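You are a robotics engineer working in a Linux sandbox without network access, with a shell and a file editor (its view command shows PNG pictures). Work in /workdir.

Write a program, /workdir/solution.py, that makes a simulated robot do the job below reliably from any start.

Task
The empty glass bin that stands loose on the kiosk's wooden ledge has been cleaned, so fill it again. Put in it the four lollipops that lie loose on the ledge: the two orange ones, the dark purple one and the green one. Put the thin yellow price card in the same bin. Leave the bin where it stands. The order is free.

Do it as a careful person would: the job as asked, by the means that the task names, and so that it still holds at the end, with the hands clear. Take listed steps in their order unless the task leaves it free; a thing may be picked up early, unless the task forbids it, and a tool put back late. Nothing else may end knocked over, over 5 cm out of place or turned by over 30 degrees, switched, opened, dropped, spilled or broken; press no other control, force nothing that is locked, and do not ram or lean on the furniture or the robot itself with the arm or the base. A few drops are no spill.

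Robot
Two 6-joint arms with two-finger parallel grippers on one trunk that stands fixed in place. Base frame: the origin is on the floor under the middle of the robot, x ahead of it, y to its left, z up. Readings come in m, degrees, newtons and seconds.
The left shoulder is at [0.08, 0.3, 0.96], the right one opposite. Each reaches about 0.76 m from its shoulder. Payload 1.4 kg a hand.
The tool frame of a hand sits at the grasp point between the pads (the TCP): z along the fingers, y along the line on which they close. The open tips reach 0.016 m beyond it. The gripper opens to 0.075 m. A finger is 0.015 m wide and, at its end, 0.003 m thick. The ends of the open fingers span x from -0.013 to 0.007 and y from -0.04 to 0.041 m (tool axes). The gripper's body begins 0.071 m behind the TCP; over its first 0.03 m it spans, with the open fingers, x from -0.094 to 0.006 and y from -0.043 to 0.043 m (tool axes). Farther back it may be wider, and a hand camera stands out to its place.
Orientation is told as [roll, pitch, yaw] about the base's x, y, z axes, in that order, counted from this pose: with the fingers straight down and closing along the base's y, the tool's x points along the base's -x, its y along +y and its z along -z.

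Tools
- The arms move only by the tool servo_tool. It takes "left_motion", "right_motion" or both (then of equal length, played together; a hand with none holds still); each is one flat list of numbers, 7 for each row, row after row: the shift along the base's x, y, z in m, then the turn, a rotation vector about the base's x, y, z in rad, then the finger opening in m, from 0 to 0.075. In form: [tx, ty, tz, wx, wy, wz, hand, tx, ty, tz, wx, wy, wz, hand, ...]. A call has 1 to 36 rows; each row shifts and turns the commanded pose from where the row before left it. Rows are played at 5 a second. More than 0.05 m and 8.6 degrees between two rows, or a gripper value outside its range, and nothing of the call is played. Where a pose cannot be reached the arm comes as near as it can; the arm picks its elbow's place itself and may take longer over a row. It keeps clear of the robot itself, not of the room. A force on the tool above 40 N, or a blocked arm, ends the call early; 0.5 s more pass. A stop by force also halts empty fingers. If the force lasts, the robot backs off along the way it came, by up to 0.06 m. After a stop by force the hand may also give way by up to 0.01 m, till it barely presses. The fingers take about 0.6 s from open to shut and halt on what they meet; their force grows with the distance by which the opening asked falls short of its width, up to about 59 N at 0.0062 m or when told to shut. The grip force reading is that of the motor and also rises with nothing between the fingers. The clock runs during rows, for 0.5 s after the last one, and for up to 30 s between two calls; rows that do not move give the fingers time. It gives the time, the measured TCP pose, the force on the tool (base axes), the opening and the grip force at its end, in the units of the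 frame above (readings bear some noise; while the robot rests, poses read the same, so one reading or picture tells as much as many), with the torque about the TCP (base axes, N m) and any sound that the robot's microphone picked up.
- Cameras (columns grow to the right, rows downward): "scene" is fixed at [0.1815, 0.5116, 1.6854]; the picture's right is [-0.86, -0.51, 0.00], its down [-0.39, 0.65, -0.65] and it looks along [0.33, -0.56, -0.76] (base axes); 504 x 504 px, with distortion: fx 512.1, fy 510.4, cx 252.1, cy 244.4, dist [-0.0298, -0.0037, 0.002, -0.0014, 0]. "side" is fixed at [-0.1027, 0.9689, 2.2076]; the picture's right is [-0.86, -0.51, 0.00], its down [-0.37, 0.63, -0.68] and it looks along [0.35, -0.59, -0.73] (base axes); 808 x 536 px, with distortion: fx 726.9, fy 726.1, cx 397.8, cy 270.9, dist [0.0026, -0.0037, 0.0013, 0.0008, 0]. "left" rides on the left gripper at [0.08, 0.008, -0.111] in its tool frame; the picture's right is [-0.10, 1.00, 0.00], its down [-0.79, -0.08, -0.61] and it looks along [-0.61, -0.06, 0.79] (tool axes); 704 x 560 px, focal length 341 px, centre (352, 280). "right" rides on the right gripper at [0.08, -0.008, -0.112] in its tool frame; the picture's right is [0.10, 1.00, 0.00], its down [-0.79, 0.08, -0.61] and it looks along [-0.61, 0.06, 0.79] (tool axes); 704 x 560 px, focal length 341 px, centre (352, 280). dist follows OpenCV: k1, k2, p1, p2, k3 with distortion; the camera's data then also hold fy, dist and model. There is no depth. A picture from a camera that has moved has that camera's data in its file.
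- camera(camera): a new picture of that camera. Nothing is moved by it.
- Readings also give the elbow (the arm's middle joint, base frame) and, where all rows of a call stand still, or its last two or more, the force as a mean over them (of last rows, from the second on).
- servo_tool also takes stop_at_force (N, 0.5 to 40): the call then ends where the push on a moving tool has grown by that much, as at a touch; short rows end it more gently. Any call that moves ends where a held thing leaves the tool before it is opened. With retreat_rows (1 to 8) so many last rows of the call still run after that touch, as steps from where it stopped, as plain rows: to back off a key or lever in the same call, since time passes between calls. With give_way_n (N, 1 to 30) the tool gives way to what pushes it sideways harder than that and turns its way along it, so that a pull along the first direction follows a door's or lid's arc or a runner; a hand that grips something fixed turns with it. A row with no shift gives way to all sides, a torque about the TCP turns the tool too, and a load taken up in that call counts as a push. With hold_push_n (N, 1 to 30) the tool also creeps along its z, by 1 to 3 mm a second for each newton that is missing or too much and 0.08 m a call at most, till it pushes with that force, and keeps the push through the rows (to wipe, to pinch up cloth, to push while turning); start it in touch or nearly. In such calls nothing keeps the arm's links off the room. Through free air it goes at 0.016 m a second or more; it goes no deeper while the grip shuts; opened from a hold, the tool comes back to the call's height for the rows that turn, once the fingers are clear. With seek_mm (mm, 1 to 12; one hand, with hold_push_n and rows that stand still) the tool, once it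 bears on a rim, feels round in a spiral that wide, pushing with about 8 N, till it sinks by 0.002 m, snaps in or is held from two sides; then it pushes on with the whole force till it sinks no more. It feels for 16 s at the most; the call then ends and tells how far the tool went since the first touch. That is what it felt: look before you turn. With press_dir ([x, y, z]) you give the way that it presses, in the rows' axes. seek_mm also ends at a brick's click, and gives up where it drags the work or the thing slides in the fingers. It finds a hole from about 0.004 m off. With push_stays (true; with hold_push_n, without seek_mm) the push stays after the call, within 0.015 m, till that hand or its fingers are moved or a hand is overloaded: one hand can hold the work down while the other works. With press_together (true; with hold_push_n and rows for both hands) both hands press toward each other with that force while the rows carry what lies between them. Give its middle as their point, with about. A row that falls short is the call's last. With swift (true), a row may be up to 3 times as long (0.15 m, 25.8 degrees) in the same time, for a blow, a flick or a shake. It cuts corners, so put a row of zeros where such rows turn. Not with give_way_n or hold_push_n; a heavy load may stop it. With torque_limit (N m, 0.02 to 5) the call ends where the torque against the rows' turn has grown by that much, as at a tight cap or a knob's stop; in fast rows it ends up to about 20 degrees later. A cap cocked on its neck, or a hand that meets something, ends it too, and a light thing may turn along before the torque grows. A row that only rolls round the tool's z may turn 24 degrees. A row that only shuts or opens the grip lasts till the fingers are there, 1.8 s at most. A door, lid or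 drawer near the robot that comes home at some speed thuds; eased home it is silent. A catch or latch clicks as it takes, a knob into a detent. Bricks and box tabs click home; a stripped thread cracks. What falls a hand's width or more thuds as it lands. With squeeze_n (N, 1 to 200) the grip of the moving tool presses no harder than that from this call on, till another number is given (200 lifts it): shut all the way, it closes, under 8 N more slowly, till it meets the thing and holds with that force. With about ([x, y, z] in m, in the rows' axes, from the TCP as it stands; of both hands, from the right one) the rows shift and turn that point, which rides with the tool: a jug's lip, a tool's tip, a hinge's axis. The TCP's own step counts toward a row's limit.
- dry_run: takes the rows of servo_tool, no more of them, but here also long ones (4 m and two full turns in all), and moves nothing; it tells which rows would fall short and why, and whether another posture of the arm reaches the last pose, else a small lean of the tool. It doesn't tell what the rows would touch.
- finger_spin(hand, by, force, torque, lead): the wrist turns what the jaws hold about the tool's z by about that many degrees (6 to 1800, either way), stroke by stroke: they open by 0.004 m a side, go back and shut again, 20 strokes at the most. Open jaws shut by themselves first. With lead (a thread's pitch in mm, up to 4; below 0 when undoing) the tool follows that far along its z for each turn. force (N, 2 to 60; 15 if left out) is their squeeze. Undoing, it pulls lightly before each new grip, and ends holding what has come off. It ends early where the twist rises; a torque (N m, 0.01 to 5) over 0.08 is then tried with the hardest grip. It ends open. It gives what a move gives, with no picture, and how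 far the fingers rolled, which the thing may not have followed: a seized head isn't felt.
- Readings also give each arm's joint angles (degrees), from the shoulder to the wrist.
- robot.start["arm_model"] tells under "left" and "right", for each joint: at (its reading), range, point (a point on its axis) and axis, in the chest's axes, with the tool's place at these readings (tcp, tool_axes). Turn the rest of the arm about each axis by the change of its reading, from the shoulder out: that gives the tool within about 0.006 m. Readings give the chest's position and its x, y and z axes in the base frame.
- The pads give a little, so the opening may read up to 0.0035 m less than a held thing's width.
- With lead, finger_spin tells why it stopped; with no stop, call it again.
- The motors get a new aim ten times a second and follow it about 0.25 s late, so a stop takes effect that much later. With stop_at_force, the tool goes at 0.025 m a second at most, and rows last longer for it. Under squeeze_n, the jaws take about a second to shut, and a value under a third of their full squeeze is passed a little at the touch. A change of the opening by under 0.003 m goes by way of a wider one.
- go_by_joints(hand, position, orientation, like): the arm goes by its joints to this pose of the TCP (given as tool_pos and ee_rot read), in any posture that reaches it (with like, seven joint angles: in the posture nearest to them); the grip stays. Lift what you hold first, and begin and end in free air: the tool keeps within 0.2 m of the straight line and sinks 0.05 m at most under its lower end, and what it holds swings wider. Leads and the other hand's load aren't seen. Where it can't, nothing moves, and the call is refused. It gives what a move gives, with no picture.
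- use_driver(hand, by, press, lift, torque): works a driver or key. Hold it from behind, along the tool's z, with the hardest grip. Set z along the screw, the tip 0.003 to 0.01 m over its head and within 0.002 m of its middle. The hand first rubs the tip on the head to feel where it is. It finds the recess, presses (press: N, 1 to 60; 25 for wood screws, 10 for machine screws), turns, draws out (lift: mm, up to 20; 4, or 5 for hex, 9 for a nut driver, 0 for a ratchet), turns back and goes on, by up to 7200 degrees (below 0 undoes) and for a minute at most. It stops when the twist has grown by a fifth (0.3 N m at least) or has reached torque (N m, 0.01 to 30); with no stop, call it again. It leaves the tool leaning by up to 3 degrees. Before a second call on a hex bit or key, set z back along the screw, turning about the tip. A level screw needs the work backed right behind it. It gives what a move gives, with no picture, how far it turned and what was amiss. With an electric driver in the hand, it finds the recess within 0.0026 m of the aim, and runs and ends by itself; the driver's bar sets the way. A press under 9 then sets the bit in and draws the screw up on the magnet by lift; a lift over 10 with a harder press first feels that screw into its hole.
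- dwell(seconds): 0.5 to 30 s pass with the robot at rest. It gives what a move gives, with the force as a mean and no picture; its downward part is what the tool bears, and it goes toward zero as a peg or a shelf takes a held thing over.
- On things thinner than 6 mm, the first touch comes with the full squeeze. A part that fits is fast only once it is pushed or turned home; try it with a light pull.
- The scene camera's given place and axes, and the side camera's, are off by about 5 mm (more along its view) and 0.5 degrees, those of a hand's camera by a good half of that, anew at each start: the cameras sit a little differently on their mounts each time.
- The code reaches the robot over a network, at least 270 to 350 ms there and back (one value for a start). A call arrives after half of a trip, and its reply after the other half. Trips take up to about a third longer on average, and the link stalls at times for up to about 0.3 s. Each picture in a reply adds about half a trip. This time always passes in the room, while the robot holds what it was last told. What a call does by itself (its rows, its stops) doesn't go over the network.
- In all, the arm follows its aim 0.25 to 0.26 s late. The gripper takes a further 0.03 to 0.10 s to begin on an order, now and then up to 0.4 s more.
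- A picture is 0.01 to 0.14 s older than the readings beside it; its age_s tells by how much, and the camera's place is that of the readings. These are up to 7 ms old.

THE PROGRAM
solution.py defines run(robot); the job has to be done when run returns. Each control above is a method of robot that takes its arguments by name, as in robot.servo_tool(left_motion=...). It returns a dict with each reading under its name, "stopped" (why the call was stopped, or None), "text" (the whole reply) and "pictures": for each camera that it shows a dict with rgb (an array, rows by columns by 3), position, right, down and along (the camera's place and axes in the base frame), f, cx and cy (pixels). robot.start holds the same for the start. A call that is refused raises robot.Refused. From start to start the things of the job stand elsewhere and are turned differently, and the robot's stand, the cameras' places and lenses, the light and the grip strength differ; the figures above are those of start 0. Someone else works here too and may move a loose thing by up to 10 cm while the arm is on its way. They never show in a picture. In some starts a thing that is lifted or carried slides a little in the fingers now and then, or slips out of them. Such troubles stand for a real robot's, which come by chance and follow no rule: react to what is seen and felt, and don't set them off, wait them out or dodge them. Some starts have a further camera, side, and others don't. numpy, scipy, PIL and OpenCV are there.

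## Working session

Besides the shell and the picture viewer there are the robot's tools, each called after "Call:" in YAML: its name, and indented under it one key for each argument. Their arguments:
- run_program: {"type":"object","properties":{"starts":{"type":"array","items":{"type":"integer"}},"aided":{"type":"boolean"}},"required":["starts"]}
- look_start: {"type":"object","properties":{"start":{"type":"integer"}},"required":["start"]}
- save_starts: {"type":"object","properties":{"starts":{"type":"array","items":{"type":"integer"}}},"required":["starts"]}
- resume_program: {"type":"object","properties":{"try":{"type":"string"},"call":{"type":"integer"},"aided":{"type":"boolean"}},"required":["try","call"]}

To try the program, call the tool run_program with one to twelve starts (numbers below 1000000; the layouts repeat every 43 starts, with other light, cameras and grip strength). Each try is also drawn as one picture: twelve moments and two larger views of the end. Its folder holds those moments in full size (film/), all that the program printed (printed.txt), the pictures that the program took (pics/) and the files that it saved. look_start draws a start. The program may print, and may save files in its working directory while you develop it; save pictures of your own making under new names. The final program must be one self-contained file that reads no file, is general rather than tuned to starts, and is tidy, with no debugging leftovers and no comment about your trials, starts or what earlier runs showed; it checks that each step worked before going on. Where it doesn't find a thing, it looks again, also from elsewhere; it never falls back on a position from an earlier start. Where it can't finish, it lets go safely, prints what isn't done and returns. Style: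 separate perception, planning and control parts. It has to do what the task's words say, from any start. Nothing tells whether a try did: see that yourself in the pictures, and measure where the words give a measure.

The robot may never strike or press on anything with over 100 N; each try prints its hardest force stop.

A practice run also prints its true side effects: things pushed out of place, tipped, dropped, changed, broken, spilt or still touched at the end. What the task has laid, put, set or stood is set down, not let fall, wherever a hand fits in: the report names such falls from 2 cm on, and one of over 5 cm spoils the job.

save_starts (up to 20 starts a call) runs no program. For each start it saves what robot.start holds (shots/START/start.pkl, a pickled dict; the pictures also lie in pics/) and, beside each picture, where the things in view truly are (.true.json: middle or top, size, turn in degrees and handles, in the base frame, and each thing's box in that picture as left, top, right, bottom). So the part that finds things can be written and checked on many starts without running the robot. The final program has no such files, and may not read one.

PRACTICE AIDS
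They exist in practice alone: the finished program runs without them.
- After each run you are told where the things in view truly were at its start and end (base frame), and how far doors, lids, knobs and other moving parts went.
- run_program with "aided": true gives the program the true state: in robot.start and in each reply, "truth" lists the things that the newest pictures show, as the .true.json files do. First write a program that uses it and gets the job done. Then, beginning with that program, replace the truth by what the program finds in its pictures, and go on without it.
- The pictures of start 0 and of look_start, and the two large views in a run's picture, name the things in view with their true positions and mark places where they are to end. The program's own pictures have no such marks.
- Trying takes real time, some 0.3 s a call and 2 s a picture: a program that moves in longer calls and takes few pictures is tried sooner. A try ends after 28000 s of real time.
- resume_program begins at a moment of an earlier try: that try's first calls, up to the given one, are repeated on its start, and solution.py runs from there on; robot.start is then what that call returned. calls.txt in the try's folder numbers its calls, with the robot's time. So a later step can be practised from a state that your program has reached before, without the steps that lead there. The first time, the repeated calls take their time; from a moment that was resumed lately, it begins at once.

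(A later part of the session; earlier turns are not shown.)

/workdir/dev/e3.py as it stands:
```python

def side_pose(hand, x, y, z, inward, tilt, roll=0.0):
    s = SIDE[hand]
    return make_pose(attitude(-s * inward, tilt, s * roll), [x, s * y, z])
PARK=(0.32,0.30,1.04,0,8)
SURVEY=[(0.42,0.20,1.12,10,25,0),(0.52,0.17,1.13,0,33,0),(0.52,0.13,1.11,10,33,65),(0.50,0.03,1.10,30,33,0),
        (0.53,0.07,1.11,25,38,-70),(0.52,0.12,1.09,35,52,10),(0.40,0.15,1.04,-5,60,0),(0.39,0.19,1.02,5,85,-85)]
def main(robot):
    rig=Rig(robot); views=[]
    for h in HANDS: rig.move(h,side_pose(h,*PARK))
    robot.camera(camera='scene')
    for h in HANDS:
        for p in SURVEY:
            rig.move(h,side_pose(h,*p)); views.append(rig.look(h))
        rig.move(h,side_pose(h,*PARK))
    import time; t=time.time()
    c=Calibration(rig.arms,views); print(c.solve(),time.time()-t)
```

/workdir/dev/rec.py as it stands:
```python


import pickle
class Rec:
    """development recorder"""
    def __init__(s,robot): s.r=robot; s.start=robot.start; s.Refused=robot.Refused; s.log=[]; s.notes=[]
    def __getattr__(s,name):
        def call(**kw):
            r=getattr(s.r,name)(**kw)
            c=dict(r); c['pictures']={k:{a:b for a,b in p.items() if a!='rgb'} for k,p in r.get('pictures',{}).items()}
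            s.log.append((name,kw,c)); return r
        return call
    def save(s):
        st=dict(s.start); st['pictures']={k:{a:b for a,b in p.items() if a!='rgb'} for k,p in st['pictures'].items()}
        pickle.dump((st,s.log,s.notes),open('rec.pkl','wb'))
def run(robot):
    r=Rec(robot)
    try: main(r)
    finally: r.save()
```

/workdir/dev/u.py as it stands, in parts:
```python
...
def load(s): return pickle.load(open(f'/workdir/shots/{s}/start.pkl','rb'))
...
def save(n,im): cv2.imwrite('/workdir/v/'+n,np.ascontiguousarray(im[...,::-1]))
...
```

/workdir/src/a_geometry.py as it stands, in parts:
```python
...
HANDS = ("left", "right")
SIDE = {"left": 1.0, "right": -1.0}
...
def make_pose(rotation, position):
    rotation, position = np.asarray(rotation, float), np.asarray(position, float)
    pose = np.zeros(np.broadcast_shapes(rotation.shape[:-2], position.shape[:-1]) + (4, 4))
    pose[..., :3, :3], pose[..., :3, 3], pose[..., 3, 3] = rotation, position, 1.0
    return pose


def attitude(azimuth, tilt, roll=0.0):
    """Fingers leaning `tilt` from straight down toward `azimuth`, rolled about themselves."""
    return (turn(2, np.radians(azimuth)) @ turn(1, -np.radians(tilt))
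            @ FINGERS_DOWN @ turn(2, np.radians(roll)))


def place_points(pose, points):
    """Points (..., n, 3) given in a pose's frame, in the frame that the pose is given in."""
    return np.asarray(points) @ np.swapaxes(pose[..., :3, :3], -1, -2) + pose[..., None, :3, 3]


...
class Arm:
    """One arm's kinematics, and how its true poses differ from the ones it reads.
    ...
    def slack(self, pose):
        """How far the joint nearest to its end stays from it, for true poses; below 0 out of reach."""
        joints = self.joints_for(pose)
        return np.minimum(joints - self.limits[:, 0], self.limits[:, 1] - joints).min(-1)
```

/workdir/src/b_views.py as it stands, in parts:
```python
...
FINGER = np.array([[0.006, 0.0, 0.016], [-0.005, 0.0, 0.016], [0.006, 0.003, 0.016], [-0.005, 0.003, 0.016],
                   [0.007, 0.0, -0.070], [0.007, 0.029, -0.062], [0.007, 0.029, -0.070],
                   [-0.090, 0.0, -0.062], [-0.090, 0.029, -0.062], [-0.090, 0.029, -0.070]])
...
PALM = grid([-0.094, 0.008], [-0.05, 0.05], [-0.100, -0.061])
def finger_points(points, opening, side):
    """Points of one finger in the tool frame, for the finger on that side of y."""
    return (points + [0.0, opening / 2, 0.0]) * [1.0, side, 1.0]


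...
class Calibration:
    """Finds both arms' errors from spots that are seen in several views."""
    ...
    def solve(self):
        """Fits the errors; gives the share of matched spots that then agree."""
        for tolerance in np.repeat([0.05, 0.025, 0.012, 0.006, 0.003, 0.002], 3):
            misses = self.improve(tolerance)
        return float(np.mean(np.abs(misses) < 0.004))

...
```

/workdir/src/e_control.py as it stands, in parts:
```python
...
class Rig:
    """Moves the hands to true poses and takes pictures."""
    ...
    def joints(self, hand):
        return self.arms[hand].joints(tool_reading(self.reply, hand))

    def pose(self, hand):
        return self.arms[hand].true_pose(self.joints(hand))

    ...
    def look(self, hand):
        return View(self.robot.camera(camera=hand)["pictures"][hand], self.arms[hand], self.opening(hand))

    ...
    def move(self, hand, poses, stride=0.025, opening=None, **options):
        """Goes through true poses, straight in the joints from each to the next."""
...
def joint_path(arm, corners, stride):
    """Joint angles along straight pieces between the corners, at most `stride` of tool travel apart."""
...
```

```bash
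cd /workdir/dev && cat > t4.py <<'E'
from u import *
exec(open('/workdir/src/a_geometry.py').read()); exec(open('/workdir/src/b_views.py').read()); exec(open('/workdir/src/e_control.py').read()); exec(open('e3.py').read())
np.set_printoptions(linewidth=200,suppress=True,precision=3)
d=load(0); a=Arm(d,'left')
print(np.degrees(a.limits), a.links, a.base, a.shoulder_out, a.tcp_from_wrist, np.degrees(a.elbow_zero))
rs=np.arange(0.25,0.71,0.05); zs=np.arange(0.9,1.4,0.005)
print('r   ',rs)
for roll in (0,90):
  for tilt in (0,10,20,30,40,50,60,70):
    out=[]
    for r in rs:
        P=make_pose(attitude(0,tilt,roll),np.c_[np.full_like(zs,0.06+r),np.full_like(zs,0.3),zs])
        ok=a.slack(P)>np.radians(3)
        out.append(zs[ok].max() if ok.any() else 0)
    print(roll,tilt,np.array(out))
E
python3 t4.py
```

```text
[[ -90.      90.   ]
 [ -88.003  117.997]
 [  12.     161.244]
 [ -87.997   88.003]
 [ -88.844   87.156]
 [-117.393  118.607]] [0.264 0.252 0.074] [0.06 0.3  0.96] 0.020000249998437525 [ 0.044 -0.     0.166] 13.758973925943097
r    [0.25 0.3  0.35 0.4  0.45 0.5  0.55 0.6  0.65 0.7 ]
0 0 [1.02  1.01  0.99  0.955 0.    0.    0.    0.    0.    0.   ]
0 10 [1.06  1.055 1.04  1.015 0.975 0.    0.    0.    0.    0.   ]
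0 20 [1.1   1.1   1.095 1.075 1.04  0.98  0.    0.    0.    0.   ]
0 30 [1.145 1.15  1.145 1.13  1.1   1.05  0.975 0.    0.    0.   ]
0 40 [1.195 1.2   1.195 1.18  1.155 1.11  1.055 0.97  0.    0.   ]
0 50 [1.245 1.25  1.245 1.23  1.2   1.165 1.12  1.055 0.96  0.   ]
0 60 [1.295 1.3   1.29  1.275 1.25  1.22  1.18  1.125 1.055 0.935]
0 70 [1.345 1.34  1.33  1.315 1.295 1.27  1.235 1.19  1.13  1.04 ]
90 0 [1.02  1.02  1.005 0.985 0.945 0.    0.    0.    0.    0.   ]
90 10 [1.06  1.065 1.06  1.045 1.02  0.975 0.    0.    0.    0.   ]
90 20 [1.105 1.115 1.115 1.105 1.085 1.045 0.975 0.    0.    0.   ]
90 30 [1.155 1.165 1.17  1.16  1.145 1.11  1.055 0.97  0.    0.   ]
90 40 [1.21  1.22  1.225 1.22  1.2   1.165 1.12  1.055 0.96  0.   ]
90 50 [1.265 1.28  1.28  1.275 1.25  1.22  1.18  1.125 1.05  0.925]
90 60 [1.32  1.335 1.335 1.32  1.295 1.27  1.235 1.185 1.125 1.03 ]
90 70 [1.38  1.385 1.375 1.36  1.345 1.32  1.285 1.245 1.185 1.11 ]
```

```bash
cd /workdir/dev && cat > e3.py <<'E'

def side_pose(hand, x, y, z, inward, tilt, roll=0.0):
    s = SIDE[hand]
    return make_pose(attitude(-s * inward, tilt, s * roll), [x, s * y, z])
PARK=(0.32,0.30,1.03,0,8)
SURVEY=[(0.41,0.22,1.085,10,20,0),(0.48,0.17,1.10,0,33,0),(0.50,0.13,1.09,10,33,65),(0.44,0.04,1.09,30,33,0),
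        (0.52,0.07,1.10,25,38,-70),(0.52,0.12,1.09,35,52,10),(0.40,0.15,1.06,-5,60,0),(0.36,0.19,1.04,5,85,-85)]
def hover(arm,p,z):
    d=np.array(p[:2])-arm.base[:2]; az=np.degrees(np.arctan2(d[1],d[0])); u=d/np.linalg.norm(d)
    for back in (0.02,0.04,0.06,0.08,0.1):
        for tilt in range(10,56,5):
            P=make_pose(attitude(az,tilt),[*(np.array(p[:2])-back*u),z])
            if arm.slack(P)>np.radians(4): return P
def main(robot):
    rig=Rig(robot); views=[]
    for h in HANDS: rig.move(h,side_pose(h,*PARK))
    T=robot.camera(camera='scene')['truth']
    for h in HANDS:
        for p in SURVEY:
            rig.move(h,side_pose(h,*p)); views.append(rig.look(h))
        rig.move(h,side_pose(h,*PARK))
    c=Calibration(rig.arms,views); print(round(c.solve(),2))
    robot.notes.append({h:rig.arms[h].errors for h in HANDS})
    if isinstance(T,dict): T=T['things']
    for h in HANDS:
        for t in T:
            p=t.get('centre',t.get('top'))
            if ('lollipop' in t['name'] or 'card' in t['name']) and p[1]*SIDE[h]>0 and abs(p[1])<0.33 or 'glass bin' in t['name']:
                P=hover(rig.arms[h],p,1.05)
                if P is not None: rig.move(h,P); rig.look(h)
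        rig.move(h,side_pose(h,*PARK))
E
cat > t4.py <<'E'
from u import *
exec(open('/workdir/src/a_geometry.py').read()); exec(open('/workdir/src/b_views.py').read()); exec(open('/workdir/src/e_control.py').read()); exec(open('e3.py').read())
np.set_printoptions(linewidth=200,suppress=True,precision=1)
d=load(0)
for h in HANDS:
    a=Arm(d,h); P=np.array([side_pose(h,*p) for p in [PARK]+SURVEY+[PARK]]); print(np.degrees(a.slack(P)))
    T=a.pose(joint_path(a,a.joints(P),0.025)); pts=np.vstack([place_points(T,x).reshape(-1,3) for x in (PALM,finger_points(FINGER,.075,1),finger_points(FINGER,.075,-1),np.array([[0.1,0,-0.125]]))])
    o=pts[pts[:,0]>0.41]; print(len(T),pts.max(0)*1e3,pts.min(0)*1e3,o.min(0)*1e3,o.max(0)*1e3)
E
python3 t4.py; python3 - <<'E'
import pickle
L=pickle.load(open('/workdir/runs/005_start0/log.pkl','rb'))
print(L[0][0],type(L[0][1].get('truth')), L[0][1].keys())
E
cat ../src/a_geometry.py ../src/b_views.py ../src/e_control.py e3.py rec.py > ../solution.py
```

```text
[ 8.3  5.4 12.8 17.8 15.2 22.2 49.3 53.7  7.6  8.3]
88 [ 577.3  366.5 1237.3] [203.6 -37.5 963.7] [ 410.3  -37.5 1005.1] [ 577.3  352.5 1237.3]
[ 8.3  5.4 12.8 17.8 15.2 22.2 49.3 53.1  7.6  8.3]
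88 [ 577.3   37.5 1237.3] [ 203.6 -366.5  963.7] [ 410.3 -352.5 1005.1] [ 577.3   37.5 1237.3]
go <class 'list'> dict_keys(['stopped', 'text', 'time_s', 'left_tool_pos', 'left_ee_rot', 'left_contact_force', 'left_mean force', 'left_moment', 'left_opening', 'left_grip_force', 'left_joint angles', 'left_elbow', 'right_tool_pos', 'right_ee_rot', 'right_contact_force', 'right_mean force', 'right_moment', 'right_opening', 'right_grip_force', 'right_joint angles', 'right_elbow', "left joints allow a turn about the tool's z of", "right joints allow a turn about the tool's z of", 'chest position', 'chest axes', 'truth', 'pictures'])
```

```bash
cd /workdir/dev && sed -i 's/(0.40,0.15,1.06,-5,60,0),(0.36,0.19,1.04,5,85,-85)/(0.38,0.15,1.07,-5,60,0),(0.35,0.19,1.05,5,85,-85)/' e3.py && python3 t4.py && cat ../src/a_geometry.py ../src/b_views.py ../src/e_control.py e3.py rec.py > ../solution.py
```

```text
[ 8.3  5.4 12.8 17.8 15.2 22.2 49.3 51.   8.8  8.3]
88 [ 577.2  366.5 1237.3] [202.4 -37.4 974.4] [ 410.1  -37.4 1055.1] [ 577.2  352.5 1237.3]
[ 8.3  5.4 12.8 17.8 15.2 22.2 49.3 51.   8.8  8.3]
88 [ 577.2   37.4 1237.3] [ 202.4 -366.5  974.4] [ 410.1 -352.5 1055.1] [ 577.2   37.4 1237.3]
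```

Call:
run_program:
  starts: [0,2,3,4,5,6,8,10,12,22,25,26]
  aided: true

```text
start 0: the program ran to its end; ended at 107 s after 53 calls; force stops 0; side effects: none; picture: runs/006_start0/film.png
truly, at the start (base frame, m): price card middle [0.545, -0.235, 0.931], turned -90.0 degrees; $ 250 glass bin top [0.565, -0.035, 0.934], turned -90.0 degrees; lollipop middle [0.565, 0.098, 0.939], turned -30.0 degrees; lollipop middle [0.584, 0.141, 0.939], turned -15.0 degrees; lollipop middle [0.658, -0.175, 0.939], turned -93.0 degrees; dotted lollipop middle [0.668, 0.135, 0.939], turned -60.0 degrees; chocolate wafer middle [0.557, -0.337, 0.957], turned -4.0 degrees; key fob middle [0.567, 0.241, 0.936], turned -125.0 degrees; taped note middle [0.497, -0.475, 0.878]; mobile phone middle [0.6, 0.328, 0.935], turned -91.0 degrees; delivery note middle [0.602, 0.269, 0.93]; delivery note middle [0.608, 0.276, 0.931]; blue wafer carton middle [0.59, -0.339, 0.964], turned -94.0 degrees; brass door key middle [0.608, 0.258, 0.932], turned to -0.0 degrees (shut -35.0, open 100.0); steel door key middle [0.61, 0.267, 0.934], turned to 0.0 degrees (shut -35.0, open 100.0); wrapped mint middle [0.556, 0.471, 0.943], turned 165.0 degrees
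truly, at the end (base frame, m): price card middle [0.545, -0.235, 0.931], turned -90.0 degrees; $ 250 glass bin top [0.565, -0.035, 0.934], turned -90.0 degrees; lollipop middle [0.565, 0.098, 0.939], turned -30.0 degrees; lollipop middle [0.584, 0.141, 0.939], turned -15.0 degrees; lollipop middle [0.658, -0.175, 0.939], turned -93.0 degrees; dotted lollipop middle [0.668, 0.135, 0.939], turned -60.0 degrees; chocolate wafer middle [0.557, -0.337, 0.957], turned -4.0 degrees; key fob middle [0.567, 0.241, 0.936], turned -125.0 degrees; wrapped toffee middle [0.556, -0.447, 1.038], turned 75.0 degrees; chew packet middle [0.585, 0.411, 1.02], turned 1.0 degrees; wrapped mint middle [0.556, 0.471, 1.021], turned 165.0 degrees; mobile phone middle [0.6, 0.328, 0.935], turned -91.0 degrees; delivery note middle [0.602, 0.269, 0.93]; wrapped mint middle [0.546, 0.492, 1.039], turned 93.0 degrees; chew packet middle [0.585, 0.438, 1.02], turned -2.0 degrees; wrapped mint middle [0.556, 0.482, 1.032], turned -127.0 degrees
truly, parts that move: brass door key turns from -35 (shut) to 100 (open) degrees: -0 at the start, -0 to -0 on the way, -0 at the end; steel door key turns from -35 (shut) to 100 (open) degrees: 0 at the start, 0 to 0 on the way, 0 at the end
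0.68

start 2: the program ran to its end; ended at 101 s after 49 calls; force stops 0; side effects: none; picture: runs/006_start2/film.png
truly, at the start (base frame, m): price card middle [0.482, -0.181, 0.931], turned -98.0 degrees; lollipop middle [0.515, 0.148, 0.939], turned -30.0 degrees; lollipop middle [0.534, 0.191, 0.939], turned -15.0 degrees; lollipop middle [0.566, -0.184, 0.939], turned -74.0 degrees; dotted lollipop middle [0.605, 0.135, 0.938], turned -2.0 degrees; taped note middle [0.447, -0.425, 0.878]; chocolate wafer middle [0.507, -0.287, 0.941], turned -4.0 degrees; chocolate wafer middle [0.507, -0.287, 0.957], turned -4.0 degrees; key fob middle [0.517, 0.291, 0.936], turned -125.0 degrees; blue wafer carton middle [0.54, -0.289, 0.964], turned -94.0 degrees; delivery note middle [0.552, 0.319, 0.93]; sealed wafer carton middle [0.532, -0.399, 0.958], turned -94.0 degrees; brass door key middle [0.558, 0.308, 0.932], turned to -0.0 degrees (shut -35.0, open 100.0); delivery note middle [0.558, 0.326, 0.931]; steel door key middle [0.56, 0.317, 0.934], turned to 0.0 degrees (shut -35.0, open 100.0); mobile phone middle [0.55, 0.378, 0.935], turned -91.0 degrees
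truly, at the end (base frame, m): price card middle [0.482, -0.181, 0.931], turned -98.0 degrees; lollipop middle [0.515, 0.148, 0.939], turned -30.0 degrees; lollipop middle [0.534, 0.191, 0.939], turned -15.0 degrees; lollipop middle [0.566, -0.184, 0.939], turned -74.0 degrees; dotted lollipop middle [0.605, 0.135, 0.938], turned -2.0 degrees; chocolate wafer middle [0.507, -0.287, 0.957], turned -4.0 degrees; chocolate wafer middle [0.507, -0.287, 0.941], turned -4.0 degrees; wrapped toffee middle [0.506, -0.397, 1.038], turned 75.0 degrees; key fob middle [0.517, 0.291, 0.936], turned -125.0 degrees; wrapped toffee middle [0.526, -0.393, 1.055], turned -20.0 degrees; wrapped toffee middle [0.537, -0.392, 1.038], turned -108.0 degrees; blue wafer carton middle [0.54, -0.289, 0.964], turned -94.0 degrees; taped note middle [0.447, -0.425, 0.878]; wrapped toffee middle [0.53, -0.417, 1.052], turned 170.0 degrees; sealed wafer carton middle [0.532, -0.399, 0.958], turned -94.0 degrees; wrapped toffee middle [0.515, -0.447, 1.038], turned -41.0 degrees
truly, parts that move: brass door key turns from -35 (shut) to 100 (open) degrees: -0 at the start, -0 to -0 on the way, -0 at the end; steel door key turns from -35 (shut) to 100 (open) degrees: 0 at the start, 0 to 0 on the way, 0 at the end
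0.6

start 3: the program ran to its end; ended at 108 s after 53 calls; force stops 0; side effects: none; picture: runs/006_start3/film.png
truly, at the start (base frame, m): price card middle [0.583, -0.199, 0.931], turned -178.0 degrees; $ 250 glass bin top [0.565, 0.015, 0.934], turned -90.0 degrees; lollipop middle [0.565, 0.148, 0.939], turned -30.0 degrees; lollipop middle [0.584, 0.191, 0.939], turned -15.0 degrees; lollipop middle [0.627, -0.098, 0.939], turned -17.0 degrees; dotted lollipop middle [0.661, 0.2, 0.938], turned 0.0 degrees; taped note middle [0.497, -0.425, 0.878]; chocolate wafer middle [0.557, -0.287, 0.941], turned -4.0 degrees; key fob middle [0.567, 0.291, 0.936], turned -125.0 degrees; chocolate wafer middle [0.557, -0.287, 0.957], turned -4.0 degrees; delivery note middle [0.602, 0.319, 0.93]; blue wafer carton middle [0.59, -0.289, 0.964], turned -94.0 degrees; brass door key middle [0.608, 0.308, 0.932], turned to -0.0 degrees (shut -35.0, open 100.0); delivery note middle [0.608, 0.326, 0.931]; steel door key middle [0.61, 0.317, 0.934], turned to 0.0 degrees (shut -35.0, open 100.0); sealed wafer carton middle [0.582, -0.399, 0.958], turned -94.0 degrees
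truly, at the end (base frame, m): price card middle [0.583, -0.199, 0.931], turned -178.0 degrees; $ 250 glass bin top [0.565, 0.015, 0.934], turned -90.0 degrees; lollipop middle [0.565, 0.148, 0.939], turned -30.0 degrees; lollipop middle [0.584, 0.191, 0.939], turned -15.0 degrees; lollipop middle [0.627, -0.098, 0.939], turned -17.0 degrees; dotted lollipop middle [0.661, 0.2, 0.938], turned 0.0 degrees; chocolate wafer middle [0.557, -0.287, 0.957], turned -4.0 degrees; wrapped toffee middle [0.556, -0.397, 1.038], turned 75.0 degrees; chocolate wafer middle [0.557, -0.287, 0.941], turned -4.0 degrees; key fob middle [0.567, 0.291, 0.936], turned -125.0 degrees; taped note middle [0.497, -0.425, 0.878]; wrapped toffee middle [0.576, -0.393, 1.055], turned -20.0 degrees; wrapped toffee middle [0.587, -0.392, 1.038], turned -108.0 degrees; wrapped bonbon middle [0.561, -0.379, 1.166], turned 179.0 degrees; wrapped toffee middle [0.58, -0.417, 1.052], turned 170.0 degrees; wrapped toffee middle [0.565, -0.447, 1.038], turned -41.0 degrees
truly, parts that move: brass door key turns from -35 (shut) to 100 (open) degrees: -0 at the start, -0 to -0 on the way, -0 at the end; steel door key turns from -35 (shut) to 100 (open) degrees: 0 at the start, 0 to 0 on the way, 0 at the end
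0.71

start 4: the program ran to its end; ended at 105 s after 53 calls; force stops 0; side effects: none; picture: runs/006_start4/film.png
truly, at the start (base frame, m): price card middle [0.495, -0.235, 0.931], turned -90.0 degrees; $ 250 glass bin top [0.537, -0.047, 0.934], turned -72.0 degrees; lollipop middle [0.515, 0.098, 0.939], turned -30.0 degrees; lollipop middle [0.534, 0.141, 0.939], turned -15.0 degrees; lollipop middle [0.578, -0.183, 0.939], turned 140.0 degrees; dotted lollipop middle [0.627, 0.135, 0.939], turned -95.0 degrees; chocolate wafer middle [0.507, -0.337, 0.941], turned -4.0 degrees; chocolate wafer middle [0.507, -0.337, 0.957], turned -4.0 degrees; key fob middle [0.517, 0.241, 0.936], turned -125.0 degrees; taped note middle [0.447, -0.475, 0.878]; mobile phone middle [0.55, 0.328, 0.935], turned -91.0 degrees; delivery note middle [0.552, 0.269, 0.93]; blue wafer carton middle [0.54, -0.339, 0.964], turned -94.0 degrees; delivery note middle [0.558, 0.276, 0.931]; brass door key middle [0.558, 0.258, 0.932], turned to -0.0 degrees (shut -35.0, open 100.0); steel door key middle [0.56, 0.267, 0.934], turned to 0.0 degrees (shut -35.0, open 100.0)
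truly, at the end (base frame, m): price card middle [0.495, -0.235, 0.931], turned -90.0 degrees; $ 250 glass bin top [0.537, -0.047, 0.934], turned -72.0 degrees; lollipop middle [0.515, 0.098, 0.939], turned -30.0 degrees; lollipop middle [0.534, 0.141, 0.939], turned -15.0 degrees; lollipop middle [0.578, -0.183, 0.939], turned 140.0 degrees; dotted lollipop middle [0.627, 0.135, 0.939], turned -95.0 degrees; chocolate wafer middle [0.507, -0.337, 0.957], turned -4.0 degrees; chocolate wafer middle [0.507, -0.337, 0.941], turned -4.0 degrees; key fob middle [0.517, 0.241, 0.936], turned -125.0 degrees; wrapped toffee middle [0.506, -0.447, 1.038], turned 75.0 degrees; chew packet middle [0.535, 0.411, 1.02], turned 1.0 degrees; blue wafer carton middle [0.54, -0.339, 0.964], turned -94.0 degrees; mobile phone middle [0.55, 0.328, 0.935], turned -91.0 degrees; delivery note middle [0.552, 0.269, 0.93]; wrapped toffee middle [0.526, -0.443, 1.055], turned -20.0 degrees; wrapped mint middle [0.506, 0.471, 1.021], turned 165.0 degrees
truly, parts that move: brass door key turns from -35 (shut) to 100 (open) degrees: -0 at the start, -0 to -0 on the way, -0 at the end; steel door key turns from -35 (shut) to 100 (open) degrees: 0 at the start, 0 to 0 on the way, 0 at the end
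0.62

start 5: the program ran to its end; ended at 105 s after 53 calls; force stops 0; side effects: none; picture: runs/006_start5/film.png
truly, at the start (base frame, m): price card middle [0.545, -0.185, 0.931], turned -90.0 degrees; $ 250 glass bin top [0.588, 0.003, 0.934], turned -5.0 degrees; lollipop middle [0.565, 0.148, 0.939], turned -30.0 degrees; lollipop middle [0.584, 0.191, 0.939], turned -15.0 degrees; lollipop middle [0.611, -0.191, 0.939], turned -79.0 degrees; dotted lollipop middle [0.659, 0.209, 0.938], turned -17.0 degrees; taped note middle [0.497, -0.425, 0.878]; key fob middle [0.567, 0.291, 0.936], turned -125.0 degrees; chocolate wafer middle [0.557, -0.287, 0.957], turned -4.0 degrees; delivery note middle [0.602, 0.319, 0.93]; blue wafer carton middle [0.59, -0.289, 0.964], turned -94.0 degrees; brass door key middle [0.608, 0.308, 0.932], turned to -0.0 degrees (shut -35.0, open 100.0); delivery note middle [0.608, 0.326, 0.931]; steel door key middle [0.61, 0.317, 0.934], turned to 0.0 degrees (shut -35.0, open 100.0); mobile phone middle [0.6, 0.378, 0.935], turned -91.0 degrees; sealed wafer carton middle [0.582, -0.399, 0.958], turned -94.0 degrees
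truly, at the end (base frame, m): price card middle [0.545, -0.185, 0.931], turned -90.0 degrees; $ 250 glass bin top [0.588, 0.003, 0.934], turned -5.0 degrees; lollipop middle [0.565, 0.148, 0.939], turned -30.0 degrees; lollipop middle [0.584, 0.191, 0.939], turned -15.0 degrees; lollipop middle [0.611, -0.191, 0.939], turned -79.0 degrees; dotted lollipop middle [0.659, 0.209, 0.938], turned -17.0 degrees; key fob middle [0.567, 0.291, 0.936], turned -125.0 degrees; chocolate wafer middle [0.557, -0.287, 0.957], turned -4.0 degrees; wrapped toffee middle [0.556, -0.397, 1.038], turned 75.0 degrees; taped note middle [0.497, -0.425, 0.878]; wrapped bonbon middle [0.561, -0.379, 1.166], turned 179.0 degrees; wrapped toffee middle [0.565, -0.447, 1.038], turned -41.0 degrees; delivery note middle [0.602, 0.319, 0.93]; wrapped bonbon middle [0.546, -0.389, 1.192], turned -95.0 degrees; sealed wafer carton middle [0.582, -0.399, 0.958], turned -94.0 degrees; blue wafer carton middle [0.59, -0.289, 0.964], turned -94.0 degrees
truly, parts that move: brass door key turns from -35 (shut) to 100 (open) degrees: -0 at the start, -0 to -0 on the way, -0 at the end; steel door key turns from -35 (shut) to 100 (open) degrees: 0 at the start, 0 to 0 on the way, 0 at the end
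0.58

start 6: the program ran to its end; ended at 109 s after 53 calls; force stops 0; side effects: none; picture: runs/006_start6/film.png
truly, at the start (base frame, m): price card middle [0.545, -0.185, 0.931], turned -90.0 degrees; $ 250 glass bin top [0.626, 0.034, 0.934], turned 91.0 degrees; lollipop middle [0.565, 0.148, 0.939], turned -30.0 degrees; lollipop middle [0.584, 0.191, 0.939], turned -15.0 degrees; lollipop middle [0.556, -0.084, 0.939], turned -16.0 degrees; dotted lollipop middle [0.661, 0.2, 0.938], turned 0.0 degrees; taped note middle [0.497, -0.425, 0.878]; chocolate wafer middle [0.557, -0.287, 0.941], turned -4.0 degrees; key fob middle [0.567, 0.291, 0.936], turned -125.0 degrees; chocolate wafer middle [0.557, -0.287, 0.957], turned -4.0 degrees; delivery note middle [0.602, 0.319, 0.93]; blue wafer carton middle [0.59, -0.289, 0.964], turned -94.0 degrees; brass door key middle [0.608, 0.308, 0.932], turned to -0.0 degrees (shut -35.0, open 100.0); delivery note middle [0.608, 0.326, 0.931]; steel door key middle [0.61, 0.317, 0.934], turned to 0.0 degrees (shut -35.0, open 100.0); mobile phone middle [0.6, 0.378, 0.935], turned -91.0 degrees
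truly, at the end (base frame, m): price card middle [0.545, -0.185, 0.931], turned -90.0 degrees; $ 250 glass bin top [0.626, 0.034, 0.934], turned 91.0 degrees; lollipop middle [0.565, 0.148, 0.939], turned -30.0 degrees; lollipop middle [0.584, 0.191, 0.939], turned -15.0 degrees; lollipop middle [0.556, -0.084, 0.939], turned -16.0 degrees; dotted lollipop middle [0.661, 0.2, 0.938], turned 0.0 degrees; chocolate wafer middle [0.557, -0.287, 0.957], turned -4.0 degrees; wrapped toffee middle [0.556, -0.397, 1.038], turned 75.0 degrees; chocolate wafer middle [0.557, -0.287, 0.941], turned -4.0 degrees; key fob middle [0.567, 0.291, 0.936], turned -125.0 degrees; taped note middle [0.497, -0.425, 0.878]; wrapped toffee middle [0.576, -0.393, 1.055], turned -20.0 degrees; wrapped bonbon middle [0.561, -0.379, 1.166], turned 179.0 degrees; wrapped toffee middle [0.58, -0.417, 1.052], turned 170.0 degrees; wrapped toffee middle [0.565, -0.447, 1.038], turned -41.0 degrees; wrapped bonbon middle [0.546, -0.389, 1.192], turned -95.0 degrees
truly, parts that move: brass door key turns from -35 (shut) to 100 (open) degrees: -0 at the start, -0 to -0 on the way, -0 at the end; steel door key turns from -35 (shut) to 100 (open) degrees: 0 at the start, 0 to 0 on the way, 0 at the end
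0.65

start 8: the program ran to its end; ended at 106 s after 53 calls; force stops 0; side effects: none; picture: runs/006_start8/film.png
truly, at the start (base frame, m): price card middle [0.592, -0.166, 0.931], turned 86.0 degrees; $ 250 glass bin top [0.634, -0.002, 0.934], turned 72.0 degrees; lollipop middle [0.615, 0.148, 0.939], turned -30.0 degrees; lollipop middle [0.634, 0.191, 0.939], turned -15.0 degrees; lollipop middle [0.685, -0.19, 0.939], turned -74.0 degrees; dotted lollipop middle [0.683, 0.232, 0.939], turned 16.0 degrees; taped note middle [0.547, -0.425, 0.878]; chocolate wafer middle [0.607, -0.287, 0.941], turned -4.0 degrees; key fob middle [0.617, 0.291, 0.936], turned -125.0 degrees; chocolate wafer middle [0.607, -0.287, 0.957], turned -4.0 degrees; delivery note middle [0.652, 0.319, 0.93]; blue wafer carton middle [0.64, -0.289, 0.964], turned -94.0 degrees; brass door key middle [0.658, 0.308, 0.932], turned to -0.0 degrees (shut -35.0, open 100.0); delivery note middle [0.658, 0.326, 0.931]; sealed wafer carton middle [0.632, -0.399, 0.958], turned -94.0 degrees; steel door key middle [0.66, 0.317, 0.934], turned to 0.0 degrees (shut -35.0, open 100.0)
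truly, at the end (base frame, m): price card middle [0.592, -0.166, 0.931], turned 86.0 degrees; $ 250 glass bin top [0.634, -0.002, 0.934], turned 72.0 degrees; lollipop middle [0.615, 0.148, 0.939], turned -30.0 degrees; lollipop middle [0.634, 0.191, 0.939], turned -15.0 degrees; lollipop middle [0.685, -0.19, 0.939], turned -74.0 degrees; dotted lollipop middle [0.683, 0.232, 0.939], turned 16.0 degrees; chocolate wafer middle [0.607, -0.287, 0.957], turned -4.0 degrees; taped note middle [0.547, -0.425, 0.878]; chocolate wafer middle [0.607, -0.287, 0.941], turned -4.0 degrees; wrapped toffee middle [0.606, -0.397, 1.038], turned 75.0 degrees; key fob middle [0.617, 0.291, 0.936], turned -125.0 degrees; wrapped toffee middle [0.615, -0.447, 1.038], turned -41.0 degrees; wrapped toffee middle [0.63, -0.417, 1.052], turned 170.0 degrees; sealed wafer carton middle [0.632, -0.399, 0.958], turned -94.0 degrees; wrapped bonbon middle [0.611, -0.379, 1.166], turned 179.0 degrees; blue wafer carton middle [0.64, -0.289, 0.964], turned -94.0 degrees
truly, parts that move: brass door key turns from -35 (shut) to 100 (open) degrees: -0 at the start, -0 to -0 on the way, -0 at the end; steel door key turns from -35 (shut) to 100 (open) degrees: 0 at the start, 0 to 0 on the way, 0 at the end
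0.6

start 10: the program ran to its end; ended at 104 s after 53 calls; force stops 0; side effects: none; picture: runs/006_start10/film.png
truly, at the start (base frame, m): price card middle [0.535, -0.121, 0.931], turned -77.0 degrees; $ 250 glass bin top [0.56, 0.019, 0.934], turned 90.0 degrees; lollipop middle [0.565, 0.148, 0.939], turned -30.0 degrees; lollipop middle [0.584, 0.191, 0.939], turned -15.0 degrees; lollipop middle [0.588, -0.214, 0.939], turned 172.0 degrees; dotted lollipop middle [0.661, 0.2, 0.938], turned 0.0 degrees; taped note middle [0.497, -0.425, 0.878]; chocolate wafer middle [0.557, -0.287, 0.941], turned -4.0 degrees; key fob middle [0.567, 0.291, 0.936], turned -125.0 degrees; chocolate wafer middle [0.557, -0.287, 0.957], turned -4.0 degrees; delivery note middle [0.602, 0.319, 0.93]; blue wafer carton middle [0.59, -0.289, 0.964], turned -94.0 degrees; brass door key middle [0.608, 0.308, 0.932], turned to -0.0 degrees (shut -35.0, open 100.0); delivery note middle [0.608, 0.326, 0.931]; steel door key middle [0.61, 0.317, 0.934], turned to 0.0 degrees (shut -35.0, open 100.0); sealed wafer carton middle [0.582, -0.399, 0.958], turned -94.0 degrees
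truly, at the end (base frame, m): price card middle [0.535, -0.121, 0.931], turned -77.0 degrees; $ 250 glass bin top [0.56, 0.019, 0.934], turned 90.0 degrees; lollipop middle [0.565, 0.148, 0.939], turned -30.0 degrees; lollipop middle [0.584, 0.191, 0.939], turned -15.0 degrees; lollipop middle [0.588, -0.214, 0.939], turned 172.0 degrees; dotted lollipop middle [0.661, 0.2, 0.938], turned 0.0 degrees; key fob middle [0.567, 0.291, 0.936], turned -125.0 degrees; chocolate wafer middle [0.557, -0.287, 0.957], turned -4.0 degrees; wrapped toffee middle [0.556, -0.397, 1.038], turned 75.0 degrees; chocolate wafer middle [0.557, -0.287, 0.941], turned -4.0 degrees; taped note middle [0.497, -0.425, 0.878]; wrapped bonbon middle [0.561, -0.379, 1.166], turned 179.0 degrees; wrapped toffee middle [0.58, -0.417, 1.052], turned 170.0 degrees; wrapped toffee middle [0.565, -0.447, 1.038], turned -41.0 degrees; wrapped bonbon middle [0.546, -0.389, 1.192], turned -95.0 degrees; delivery note middle [0.602, 0.319, 0.93]
truly, parts that move: brass door key turns from -35 (shut) to 100 (open) degrees: -0 at the start, -0 to -0 on the way, -0 at the end; steel door key turns from -35 (shut) to 100 (open) degrees: 0 at the start, 0 to 0 on the way, 0 at the end
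0.67

start 12: the program ran to its end; ended at 108 s after 53 calls; force stops 0; side effects: none; picture: runs/006_start12/film.png
truly, at the start (base frame, m): price card middle [0.612, -0.146, 0.931], turned 11.0 degrees; $ 250 glass bin top [0.615, 0.065, 0.934], turned -90.0 degrees; lollipop middle [0.615, 0.198, 0.939], turned -30.0 degrees; lollipop middle [0.634, 0.241, 0.939], turned -15.0 degrees; lollipop middle [0.626, -0.04, 0.939], turned 160.0 degrees; dotted lollipop middle [0.726, 0.221, 0.939], turned 96.0 degrees; taped note middle [0.547, -0.375, 0.878]; key fob middle [0.617, 0.341, 0.936], turned -125.0 degrees; chocolate wafer middle [0.607, -0.237, 0.941], turned -4.0 degrees; chocolate wafer middle [0.607, -0.237, 0.957], turned -4.0 degrees; sealed wafer carton middle [0.632, -0.349, 0.958], turned -94.0 degrees; wrapped toffee middle [0.606, -0.347, 1.038], turned 75.0 degrees; blue wafer carton middle [0.64, -0.239, 0.964], turned -94.0 degrees; delivery note middle [0.652, 0.369, 0.93]; brass door key middle [0.658, 0.358, 0.932], turned to -0.0 degrees (shut -35.0, open 100.0); steel door key middle [0.66, 0.367, 0.934], turned to 0.0 degrees (shut -35.0, open 100.0)
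truly, at the end (base frame, m): price card middle [0.612, -0.146, 0.931], turned 11.0 degrees; $ 250 glass bin top [0.615, 0.065, 0.934], turned -90.0 degrees; lollipop middle [0.615, 0.198, 0.939], turned -30.0 degrees; lollipop middle [0.634, 0.241, 0.939], turned -15.0 degrees; lollipop middle [0.626, -0.04, 0.939], turned 160.0 degrees; dotted lollipop middle [0.726, 0.221, 0.939], turned 96.0 degrees; taped note middle [0.547, -0.375, 0.878]; wrapped toffee middle [0.606, -0.347, 1.038], turned 75.0 degrees; chocolate wafer middle [0.607, -0.237, 0.957], turned -4.0 degrees; key fob middle [0.617, 0.341, 0.936], turned -125.0 degrees; chocolate wafer middle [0.607, -0.237, 0.941], turned -4.0 degrees; wrapped toffee middle [0.626, -0.343, 1.055], turned -20.0 degrees; wrapped toffee middle [0.615, -0.397, 1.038], turned -41.0 degrees; wrapped toffee middle [0.604, -0.434, 1.038], turned 56.0 degrees; wrapped toffee middle [0.608, -0.42, 1.07], turned -59.0 degrees; wrapped toffee middle [0.609, -0.423, 1.054], turned -46.0 degrees
truly, parts that move: brass door key turns from -35 (shut) to 100 (open) degrees: -0 at the start, -0 to -0 on the way, -0 at the end; steel door key turns from -35 (shut) to 100 (open) degrees: 0 at the start, 0 to 0 on the way, 0 at the end
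0.66

start 22: the program ran to its end; ended at 107 s after 53 calls; force stops 0; side effects: none; picture: runs/006_start22/film.png
truly, at the start (base frame, m): price card middle [0.624, -0.138, 0.931], turned 178.0 degrees; $ 250 glass bin top [0.641, 0.045, 0.934], turned 176.0 degrees; lollipop middle [0.615, 0.198, 0.939], turned -30.0 degrees; lollipop middle [0.634, 0.241, 0.939], turned -15.0 degrees; lollipop middle [0.643, -0.068, 0.939], turned -2.0 degrees; dotted lollipop middle [0.708, 0.211, 0.939], turned 43.0 degrees; taped note middle [0.547, -0.375, 0.878]; key fob middle [0.617, 0.341, 0.936], turned -125.0 degrees; chocolate wafer middle [0.607, -0.237, 0.941], turned -4.0 degrees; chocolate wafer middle [0.607, -0.237, 0.957], turned -4.0 degrees; sealed wafer carton middle [0.632, -0.349, 0.958], turned -94.0 degrees; wrapped toffee middle [0.606, -0.347, 1.038], turned 75.0 degrees; blue wafer carton middle [0.64, -0.239, 0.964], turned -94.0 degrees; delivery note middle [0.652, 0.369, 0.93]; brass door key middle [0.658, 0.358, 0.932], turned to -0.0 degrees (shut -35.0, open 100.0); steel door key middle [0.66, 0.367, 0.934], turned to 0.0 degrees (shut -35.0, open 100.0)
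truly, at the end (base frame, m): price card middle [0.624, -0.138, 0.931], turned 178.0 degrees; $ 250 glass bin top [0.641, 0.045, 0.934], turned 176.0 degrees; lollipop middle [0.615, 0.198, 0.939], turned -30.0 degrees; lollipop middle [0.634, 0.241, 0.939], turned -15.0 degrees; lollipop middle [0.643, -0.068, 0.939], turned -2.0 degrees; dotted lollipop middle [0.708, 0.211, 0.939], turned 43.0 degrees; taped note middle [0.547, -0.375, 0.878]; wrapped toffee middle [0.606, -0.347, 1.038], turned 75.0 degrees; chocolate wafer middle [0.607, -0.237, 0.957], turned -4.0 degrees; chocolate wafer middle [0.607, -0.237, 0.941], turned -4.0 degrees; key fob middle [0.617, 0.341, 0.936], turned -125.0 degrees; wrapped toffee middle [0.615, -0.397, 1.038], turned -41.0 degrees; wrapped toffee middle [0.604, -0.434, 1.038], turned 56.0 degrees; wrapped toffee middle [0.608, -0.42, 1.07], turned -59.0 degrees; wrapped toffee middle [0.609, -0.423, 1.054], turned -46.0 degrees; wrapped toffee middle [0.63, -0.367, 1.052], turned 170.0 degrees
truly, parts that move: brass door key turns from -35 (shut) to 100 (open) degrees: -0 at the start, -0 to -0 on the way, -0 at the end; steel door key turns from -35 (shut) to 100 (open) degrees: 0 at the start, 0 to 0 on the way, 0 at the end
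0.67

start 25: the program ran to its end; ended at 105 s after 53 calls; force stops 0; side effects: none; picture: runs/006_start25/film.png
truly, at the start (base frame, m): price card middle [0.595, -0.235, 0.931], turned -90.0 degrees; $ 250 glass bin top [0.613, -0.018, 0.934], turned 91.0 degrees; lollipop middle [0.615, 0.098, 0.939], turned -30.0 degrees; lollipop middle [0.634, 0.141, 0.939], turned -15.0 degrees; lollipop middle [0.637, -0.161, 0.939], turned 173.0 degrees; dotted lollipop middle [0.704, 0.159, 0.938], turned -3.0 degrees; chocolate wafer middle [0.607, -0.337, 0.941], turned -4.0 degrees; chocolate wafer middle [0.607, -0.337, 0.957], turned -4.0 degrees; taped note middle [0.547, -0.475, 0.878]; key fob middle [0.617, 0.241, 0.936], turned -125.0 degrees; mobile phone middle [0.65, 0.328, 0.935], turned -91.0 degrees; blue wafer carton middle [0.64, -0.339, 0.964], turned -94.0 degrees; delivery note middle [0.652, 0.269, 0.93]; delivery note middle [0.658, 0.276, 0.931]; brass door key middle [0.658, 0.258, 0.932], turned to -0.0 degrees (shut -35.0, open 100.0); steel door key middle [0.66, 0.267, 0.934], turned to 0.0 degrees (shut -35.0, open 100.0)
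truly, at the end (base frame, m): price card middle [0.595, -0.235, 0.931], turned -90.0 degrees; $ 250 glass bin top [0.613, -0.018, 0.934], turned 91.0 degrees; lollipop middle [0.615, 0.098, 0.939], turned -30.0 degrees; lollipop middle [0.634, 0.141, 0.939], turned -15.0 degrees; lollipop middle [0.637, -0.161, 0.939], turned 173.0 degrees; dotted lollipop middle [0.704, 0.159, 0.938], turned -3.0 degrees; chocolate wafer middle [0.607, -0.337, 0.957], turned -4.0 degrees; chocolate wafer middle [0.607, -0.337, 0.941], turned -4.0 degrees; key fob middle [0.617, 0.241, 0.936], turned -125.0 degrees; wrapped toffee middle [0.606, -0.447, 1.038], turned 75.0 degrees; taped note middle [0.547, -0.475, 0.878]; wrapped mint middle [0.606, 0.471, 1.021], turned 165.0 degrees; chew packet middle [0.635, 0.411, 1.02], turned 1.0 degrees; wrapped mint middle [0.596, 0.492, 1.039], turned 93.0 degrees; blue wafer carton middle [0.64, -0.339, 0.964], turned -94.0 degrees; wrapped mint middle [0.606, 0.482, 1.032], turned -127.0 degrees
truly, parts that move: brass door key turns from -35 (shut) to 100 (open) degrees: -0 at the start, -0 to -0 on the way, -0 at the end; steel door key turns from -35 (shut) to 100 (open) degrees: 0 at the start, 0 to 0 on the way, 0 at the end
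0.61

start 26: the program ran to its end; ended at 105 s after 53 calls; force stops 0; side effects: none; picture: runs/006_start26/film.png
truly, at the start (base frame, m): price card middle [0.59, -0.125, 0.931], turned -96.0 degrees; $ 250 glass bin top [0.615, 0.065, 0.934], turned -90.0 degrees; lollipop middle [0.615, 0.198, 0.939], turned -30.0 degrees; lollipop middle [0.634, 0.241, 0.939], turned -15.0 degrees; lollipop middle [0.657, -0.037, 0.939], turned 13.0 degrees; dotted lollipop middle [0.722, 0.147, 0.939], turned -69.0 degrees; taped note middle [0.547, -0.375, 0.878]; key fob middle [0.617, 0.341, 0.936], turned -125.0 degrees; chocolate wafer middle [0.607, -0.237, 0.941], turned -4.0 degrees; chocolate wafer middle [0.607, -0.237, 0.957], turned -4.0 degrees; sealed wafer carton middle [0.632, -0.349, 0.958], turned -94.0 degrees; wrapped toffee middle [0.606, -0.347, 1.038], turned 75.0 degrees; blue wafer carton middle [0.64, -0.239, 0.964], turned -94.0 degrees; delivery note middle [0.652, 0.369, 0.93]; brass door key middle [0.658, 0.358, 0.932], turned to -0.0 degrees (shut -35.0, open 100.0); steel door key middle [0.66, 0.367, 0.934], turned to 0.0 degrees (shut -35.0, open 100.0)
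truly, at the end (base frame, m): price card middle [0.59, -0.125, 0.931], turned -96.0 degrees; $ 250 glass bin top [0.615, 0.065, 0.934], turned -90.0 degrees; lollipop middle [0.615, 0.198, 0.939], turned -30.0 degrees; lollipop middle [0.634, 0.241, 0.939], turned -15.0 degrees; lollipop middle [0.657, -0.037, 0.939], turned 13.0 degrees; dotted lollipop middle [0.722, 0.147, 0.939], turned -69.0 degrees; taped note middle [0.547, -0.375, 0.878]; wrapped toffee middle [0.606, -0.347, 1.038], turned 75.0 degrees; chocolate wafer middle [0.607, -0.237, 0.957], turned -4.0 degrees; key fob middle [0.617, 0.341, 0.936], turned -125.0 degrees; wrapped toffee middle [0.615, -0.397, 1.038], turned -41.0 degrees; chocolate wafer middle [0.607, -0.237, 0.941], turned -4.0 degrees; wrapped toffee middle [0.604, -0.434, 1.038], turned 56.0 degrees; wrapped toffee middle [0.608, -0.42, 1.07], turned -59.0 degrees; wrapped toffee middle [0.609, -0.423, 1.054], turned -46.0 degrees; wrapped bonbon middle [0.6, -0.376, 1.166], turned 101.0 degrees
truly, parts that move: brass door key turns from -35 (shut) to 100 (open) degrees: -0 at the start, -0 to -0 on the way, -0 at the end; steel door key turns from -35 (shut) to 100 (open) degrees: 0 at the start, 0 to 0 on the way, 0 at the end
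0.64
```

```bash
cd /workdir/dev && cat >> u.py <<'E'
import glob,os
def src(*names):
    g={}
    for f in sorted(glob.glob('/workdir/src/*.py')):
        if not names or os.path.basename(f)[0] in names: exec(compile(open(f).read(),f,'exec'),sys.modules['__main__'].__dict__)
import sys
def rec(d):
    """start, log, notes with pictures put back"""
    st,log,notes=pickle.load(open(f'/workdir/runs/{d}/rec.pkl','rb'))
    files=sorted(glob.glob(f'/workdir/runs/{d}/pics/*.png'))
    for i,(n,kw,r) in enumerate(log):
        for c,p in r['pictures'].items():
            f=f'/workdir/runs/{d}/pics/{i+1:03d}_{c}.png'
            if os.path.exists(f): p['rgb']=cv2.imread(f)[...,::-1].copy()
    return st,log,notes
def montage(ims,cols,scale=1.0):
    ims=[cv2.resize(i,None,fx=scale,fy=scale,interpolation=cv2.INTER_AREA) if scale!=1 else i for i in ims]
    h=max(i.shape[0] for i in ims); w=max(i.shape[1] for i in ims)
    out=np.zeros((h*((len(ims)+cols-1)//cols),w*cols,3),np.uint8)
    for k,i in enumerate(ims): out[k//cols*h:k//cols*h+i.shape[0],k%cols*w:k%cols*w+i.shape[1]]=i
    return out
E
ls ../runs/006_start8 ../runs/006_start8/pics | head -40; python3 - <<'E'
from u import *
st,log,notes=rec('006_start8')
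ims=[p['rgb'][::-1,::-1] for n,kw,r in log for c,p in r['pictures'].items() if c!='scene']
print(len(ims)); save('m.png',montage(ims[:8]+ims[16:20],4,0.62))
E
```

```text
../runs/006_start8:
calls.txt
film
film.png
pics
printed.txt
rec.pkl
solution.py

../runs/006_start8/pics:
000_left.json
000_left.png
000_right.json
000_right.png
000_scene.json
000_scene.png
000_side.json
000_side.png
003_scene.json
003_scene.png
005_left.json
005_left.png
007_left.json
007_left.png
010_left.json
010_left.png
012_left.json
012_left.png
015_left.json
015_left.png
017_left.json
017_left.png
020_left.json
020_left.png
022_left.json
022_left.png
026_right.json
026_right.png
028_right.json
028_right.pngTraceback (most recent call last):
  File "<stdin>", line 3, in <module>
KeyError: 'rgb'
```

View /workdir/v/m.png

```text
The path /workdir/v/m.png does not exist. Please provide a valid path.
```

```bash
cd /workdir/dev && cat ../runs/006_start8/calls.txt | head -14 | cut -c1-150; ls ../runs/006_start8/pics | grep png | tr '\n' ' '; python3 - <<'E'
import pickle
st,log,notes=pickle.load(open('/workdir/runs/006_start8/rec.pkl','rb'))
print([(i+1,n,list(r['pictures'])) for i,(n,kw,r) in enumerate(log) if r['pictures']])
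E
```

```text
1 2.2 s servo_tool
2 4.4 s servo_tool
3 4.7 s camera
4 6.9 s servo_tool
5 7.2 s camera
6 9.1 s servo_tool
7 9.4 s camera
8 12.6 s servo_tool
9 12.9 s camera
10 15.5 s servo_tool
11 15.9 s camera
12 19.1 s servo_tool
13 19.4 s camera
14 23.0 s servo_tool
000_left.png 000_right.png 000_scene.png 000_side.png 003_scene.png 005_left.png 007_left.png 010_left.png 012_left.png 015_left.png 017_left.png 020_left.png 022_left.png 026_right.png 028_right.png 031_right.png 033_right.png 036_right.png 038_right.png 041_right.png 043_right.png 048_left.png 050_left.png 052_left.png 055_left.png 059_right.png 061_right.png 064_right.png [(3, 'camera', ['scene']), (5, 'camera', ['left']), (7, 'camera', ['left']), (9, 'camera', ['left']), (11, 'camera', ['left']), (13, 'camera', ['left']), (15, 'camera', ['left']), (17, 'camera', ['left']), (19, 'camera', ['left']), (22, 'camera', ['right']), (24, 'camera', ['right']), (26, 'camera', ['right']), (28, 'camera', ['right']), (30, 'camera', ['right']), (32, 'camera', ['right']), (34, 'camera', ['right']), (36, 'camera', ['right']), (39, 'camera', ['left']), (41, 'camera', ['left']), (43, 'camera', ['left']), (45, 'camera', ['left']), (48, 'camera', ['right']), (50, 'camera', ['right']), (52, 'camera', ['right'])]
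```

```bash
cd /workdir/dev && python3 - <<'E'
s=open('u.py').read()
a=s.index("    files=sorted(glob.glob(f'/workdir/runs/{d}/pics/*.png'))"); b=s.index("    return st,log,notes")
s=s[:a]+"""    files=sorted(glob.glob(f'/workdir/runs/{d}/pics/*.png'),key=lambda f:int(os.path.basename(f).split('_')[0]))
    pics=[(c,p) for n,kw,r in log for c,p in r['pictures'].items()]
    for (c,p),f in zip(pics,files[len(files)-len(pics):]):
        assert f.endswith(c+'.png'),(f,c)
        p['rgb']=cv2.imread(f)[...,::-1].copy(); p['file']=f
"""+s[b:]
open('u.py','w').write(s)
E
python3 - <<'E'
from u import *
st,log,notes=rec('006_start8')
ims=[p['rgb'][::-1,::-1] for n,kw,r in log for c,p in r['pictures'].items() if c!='scene']
print(len(ims)); save('m.png',montage(ims[:8]+ims[16:20],4,0.62))
E
```

```text
23
```

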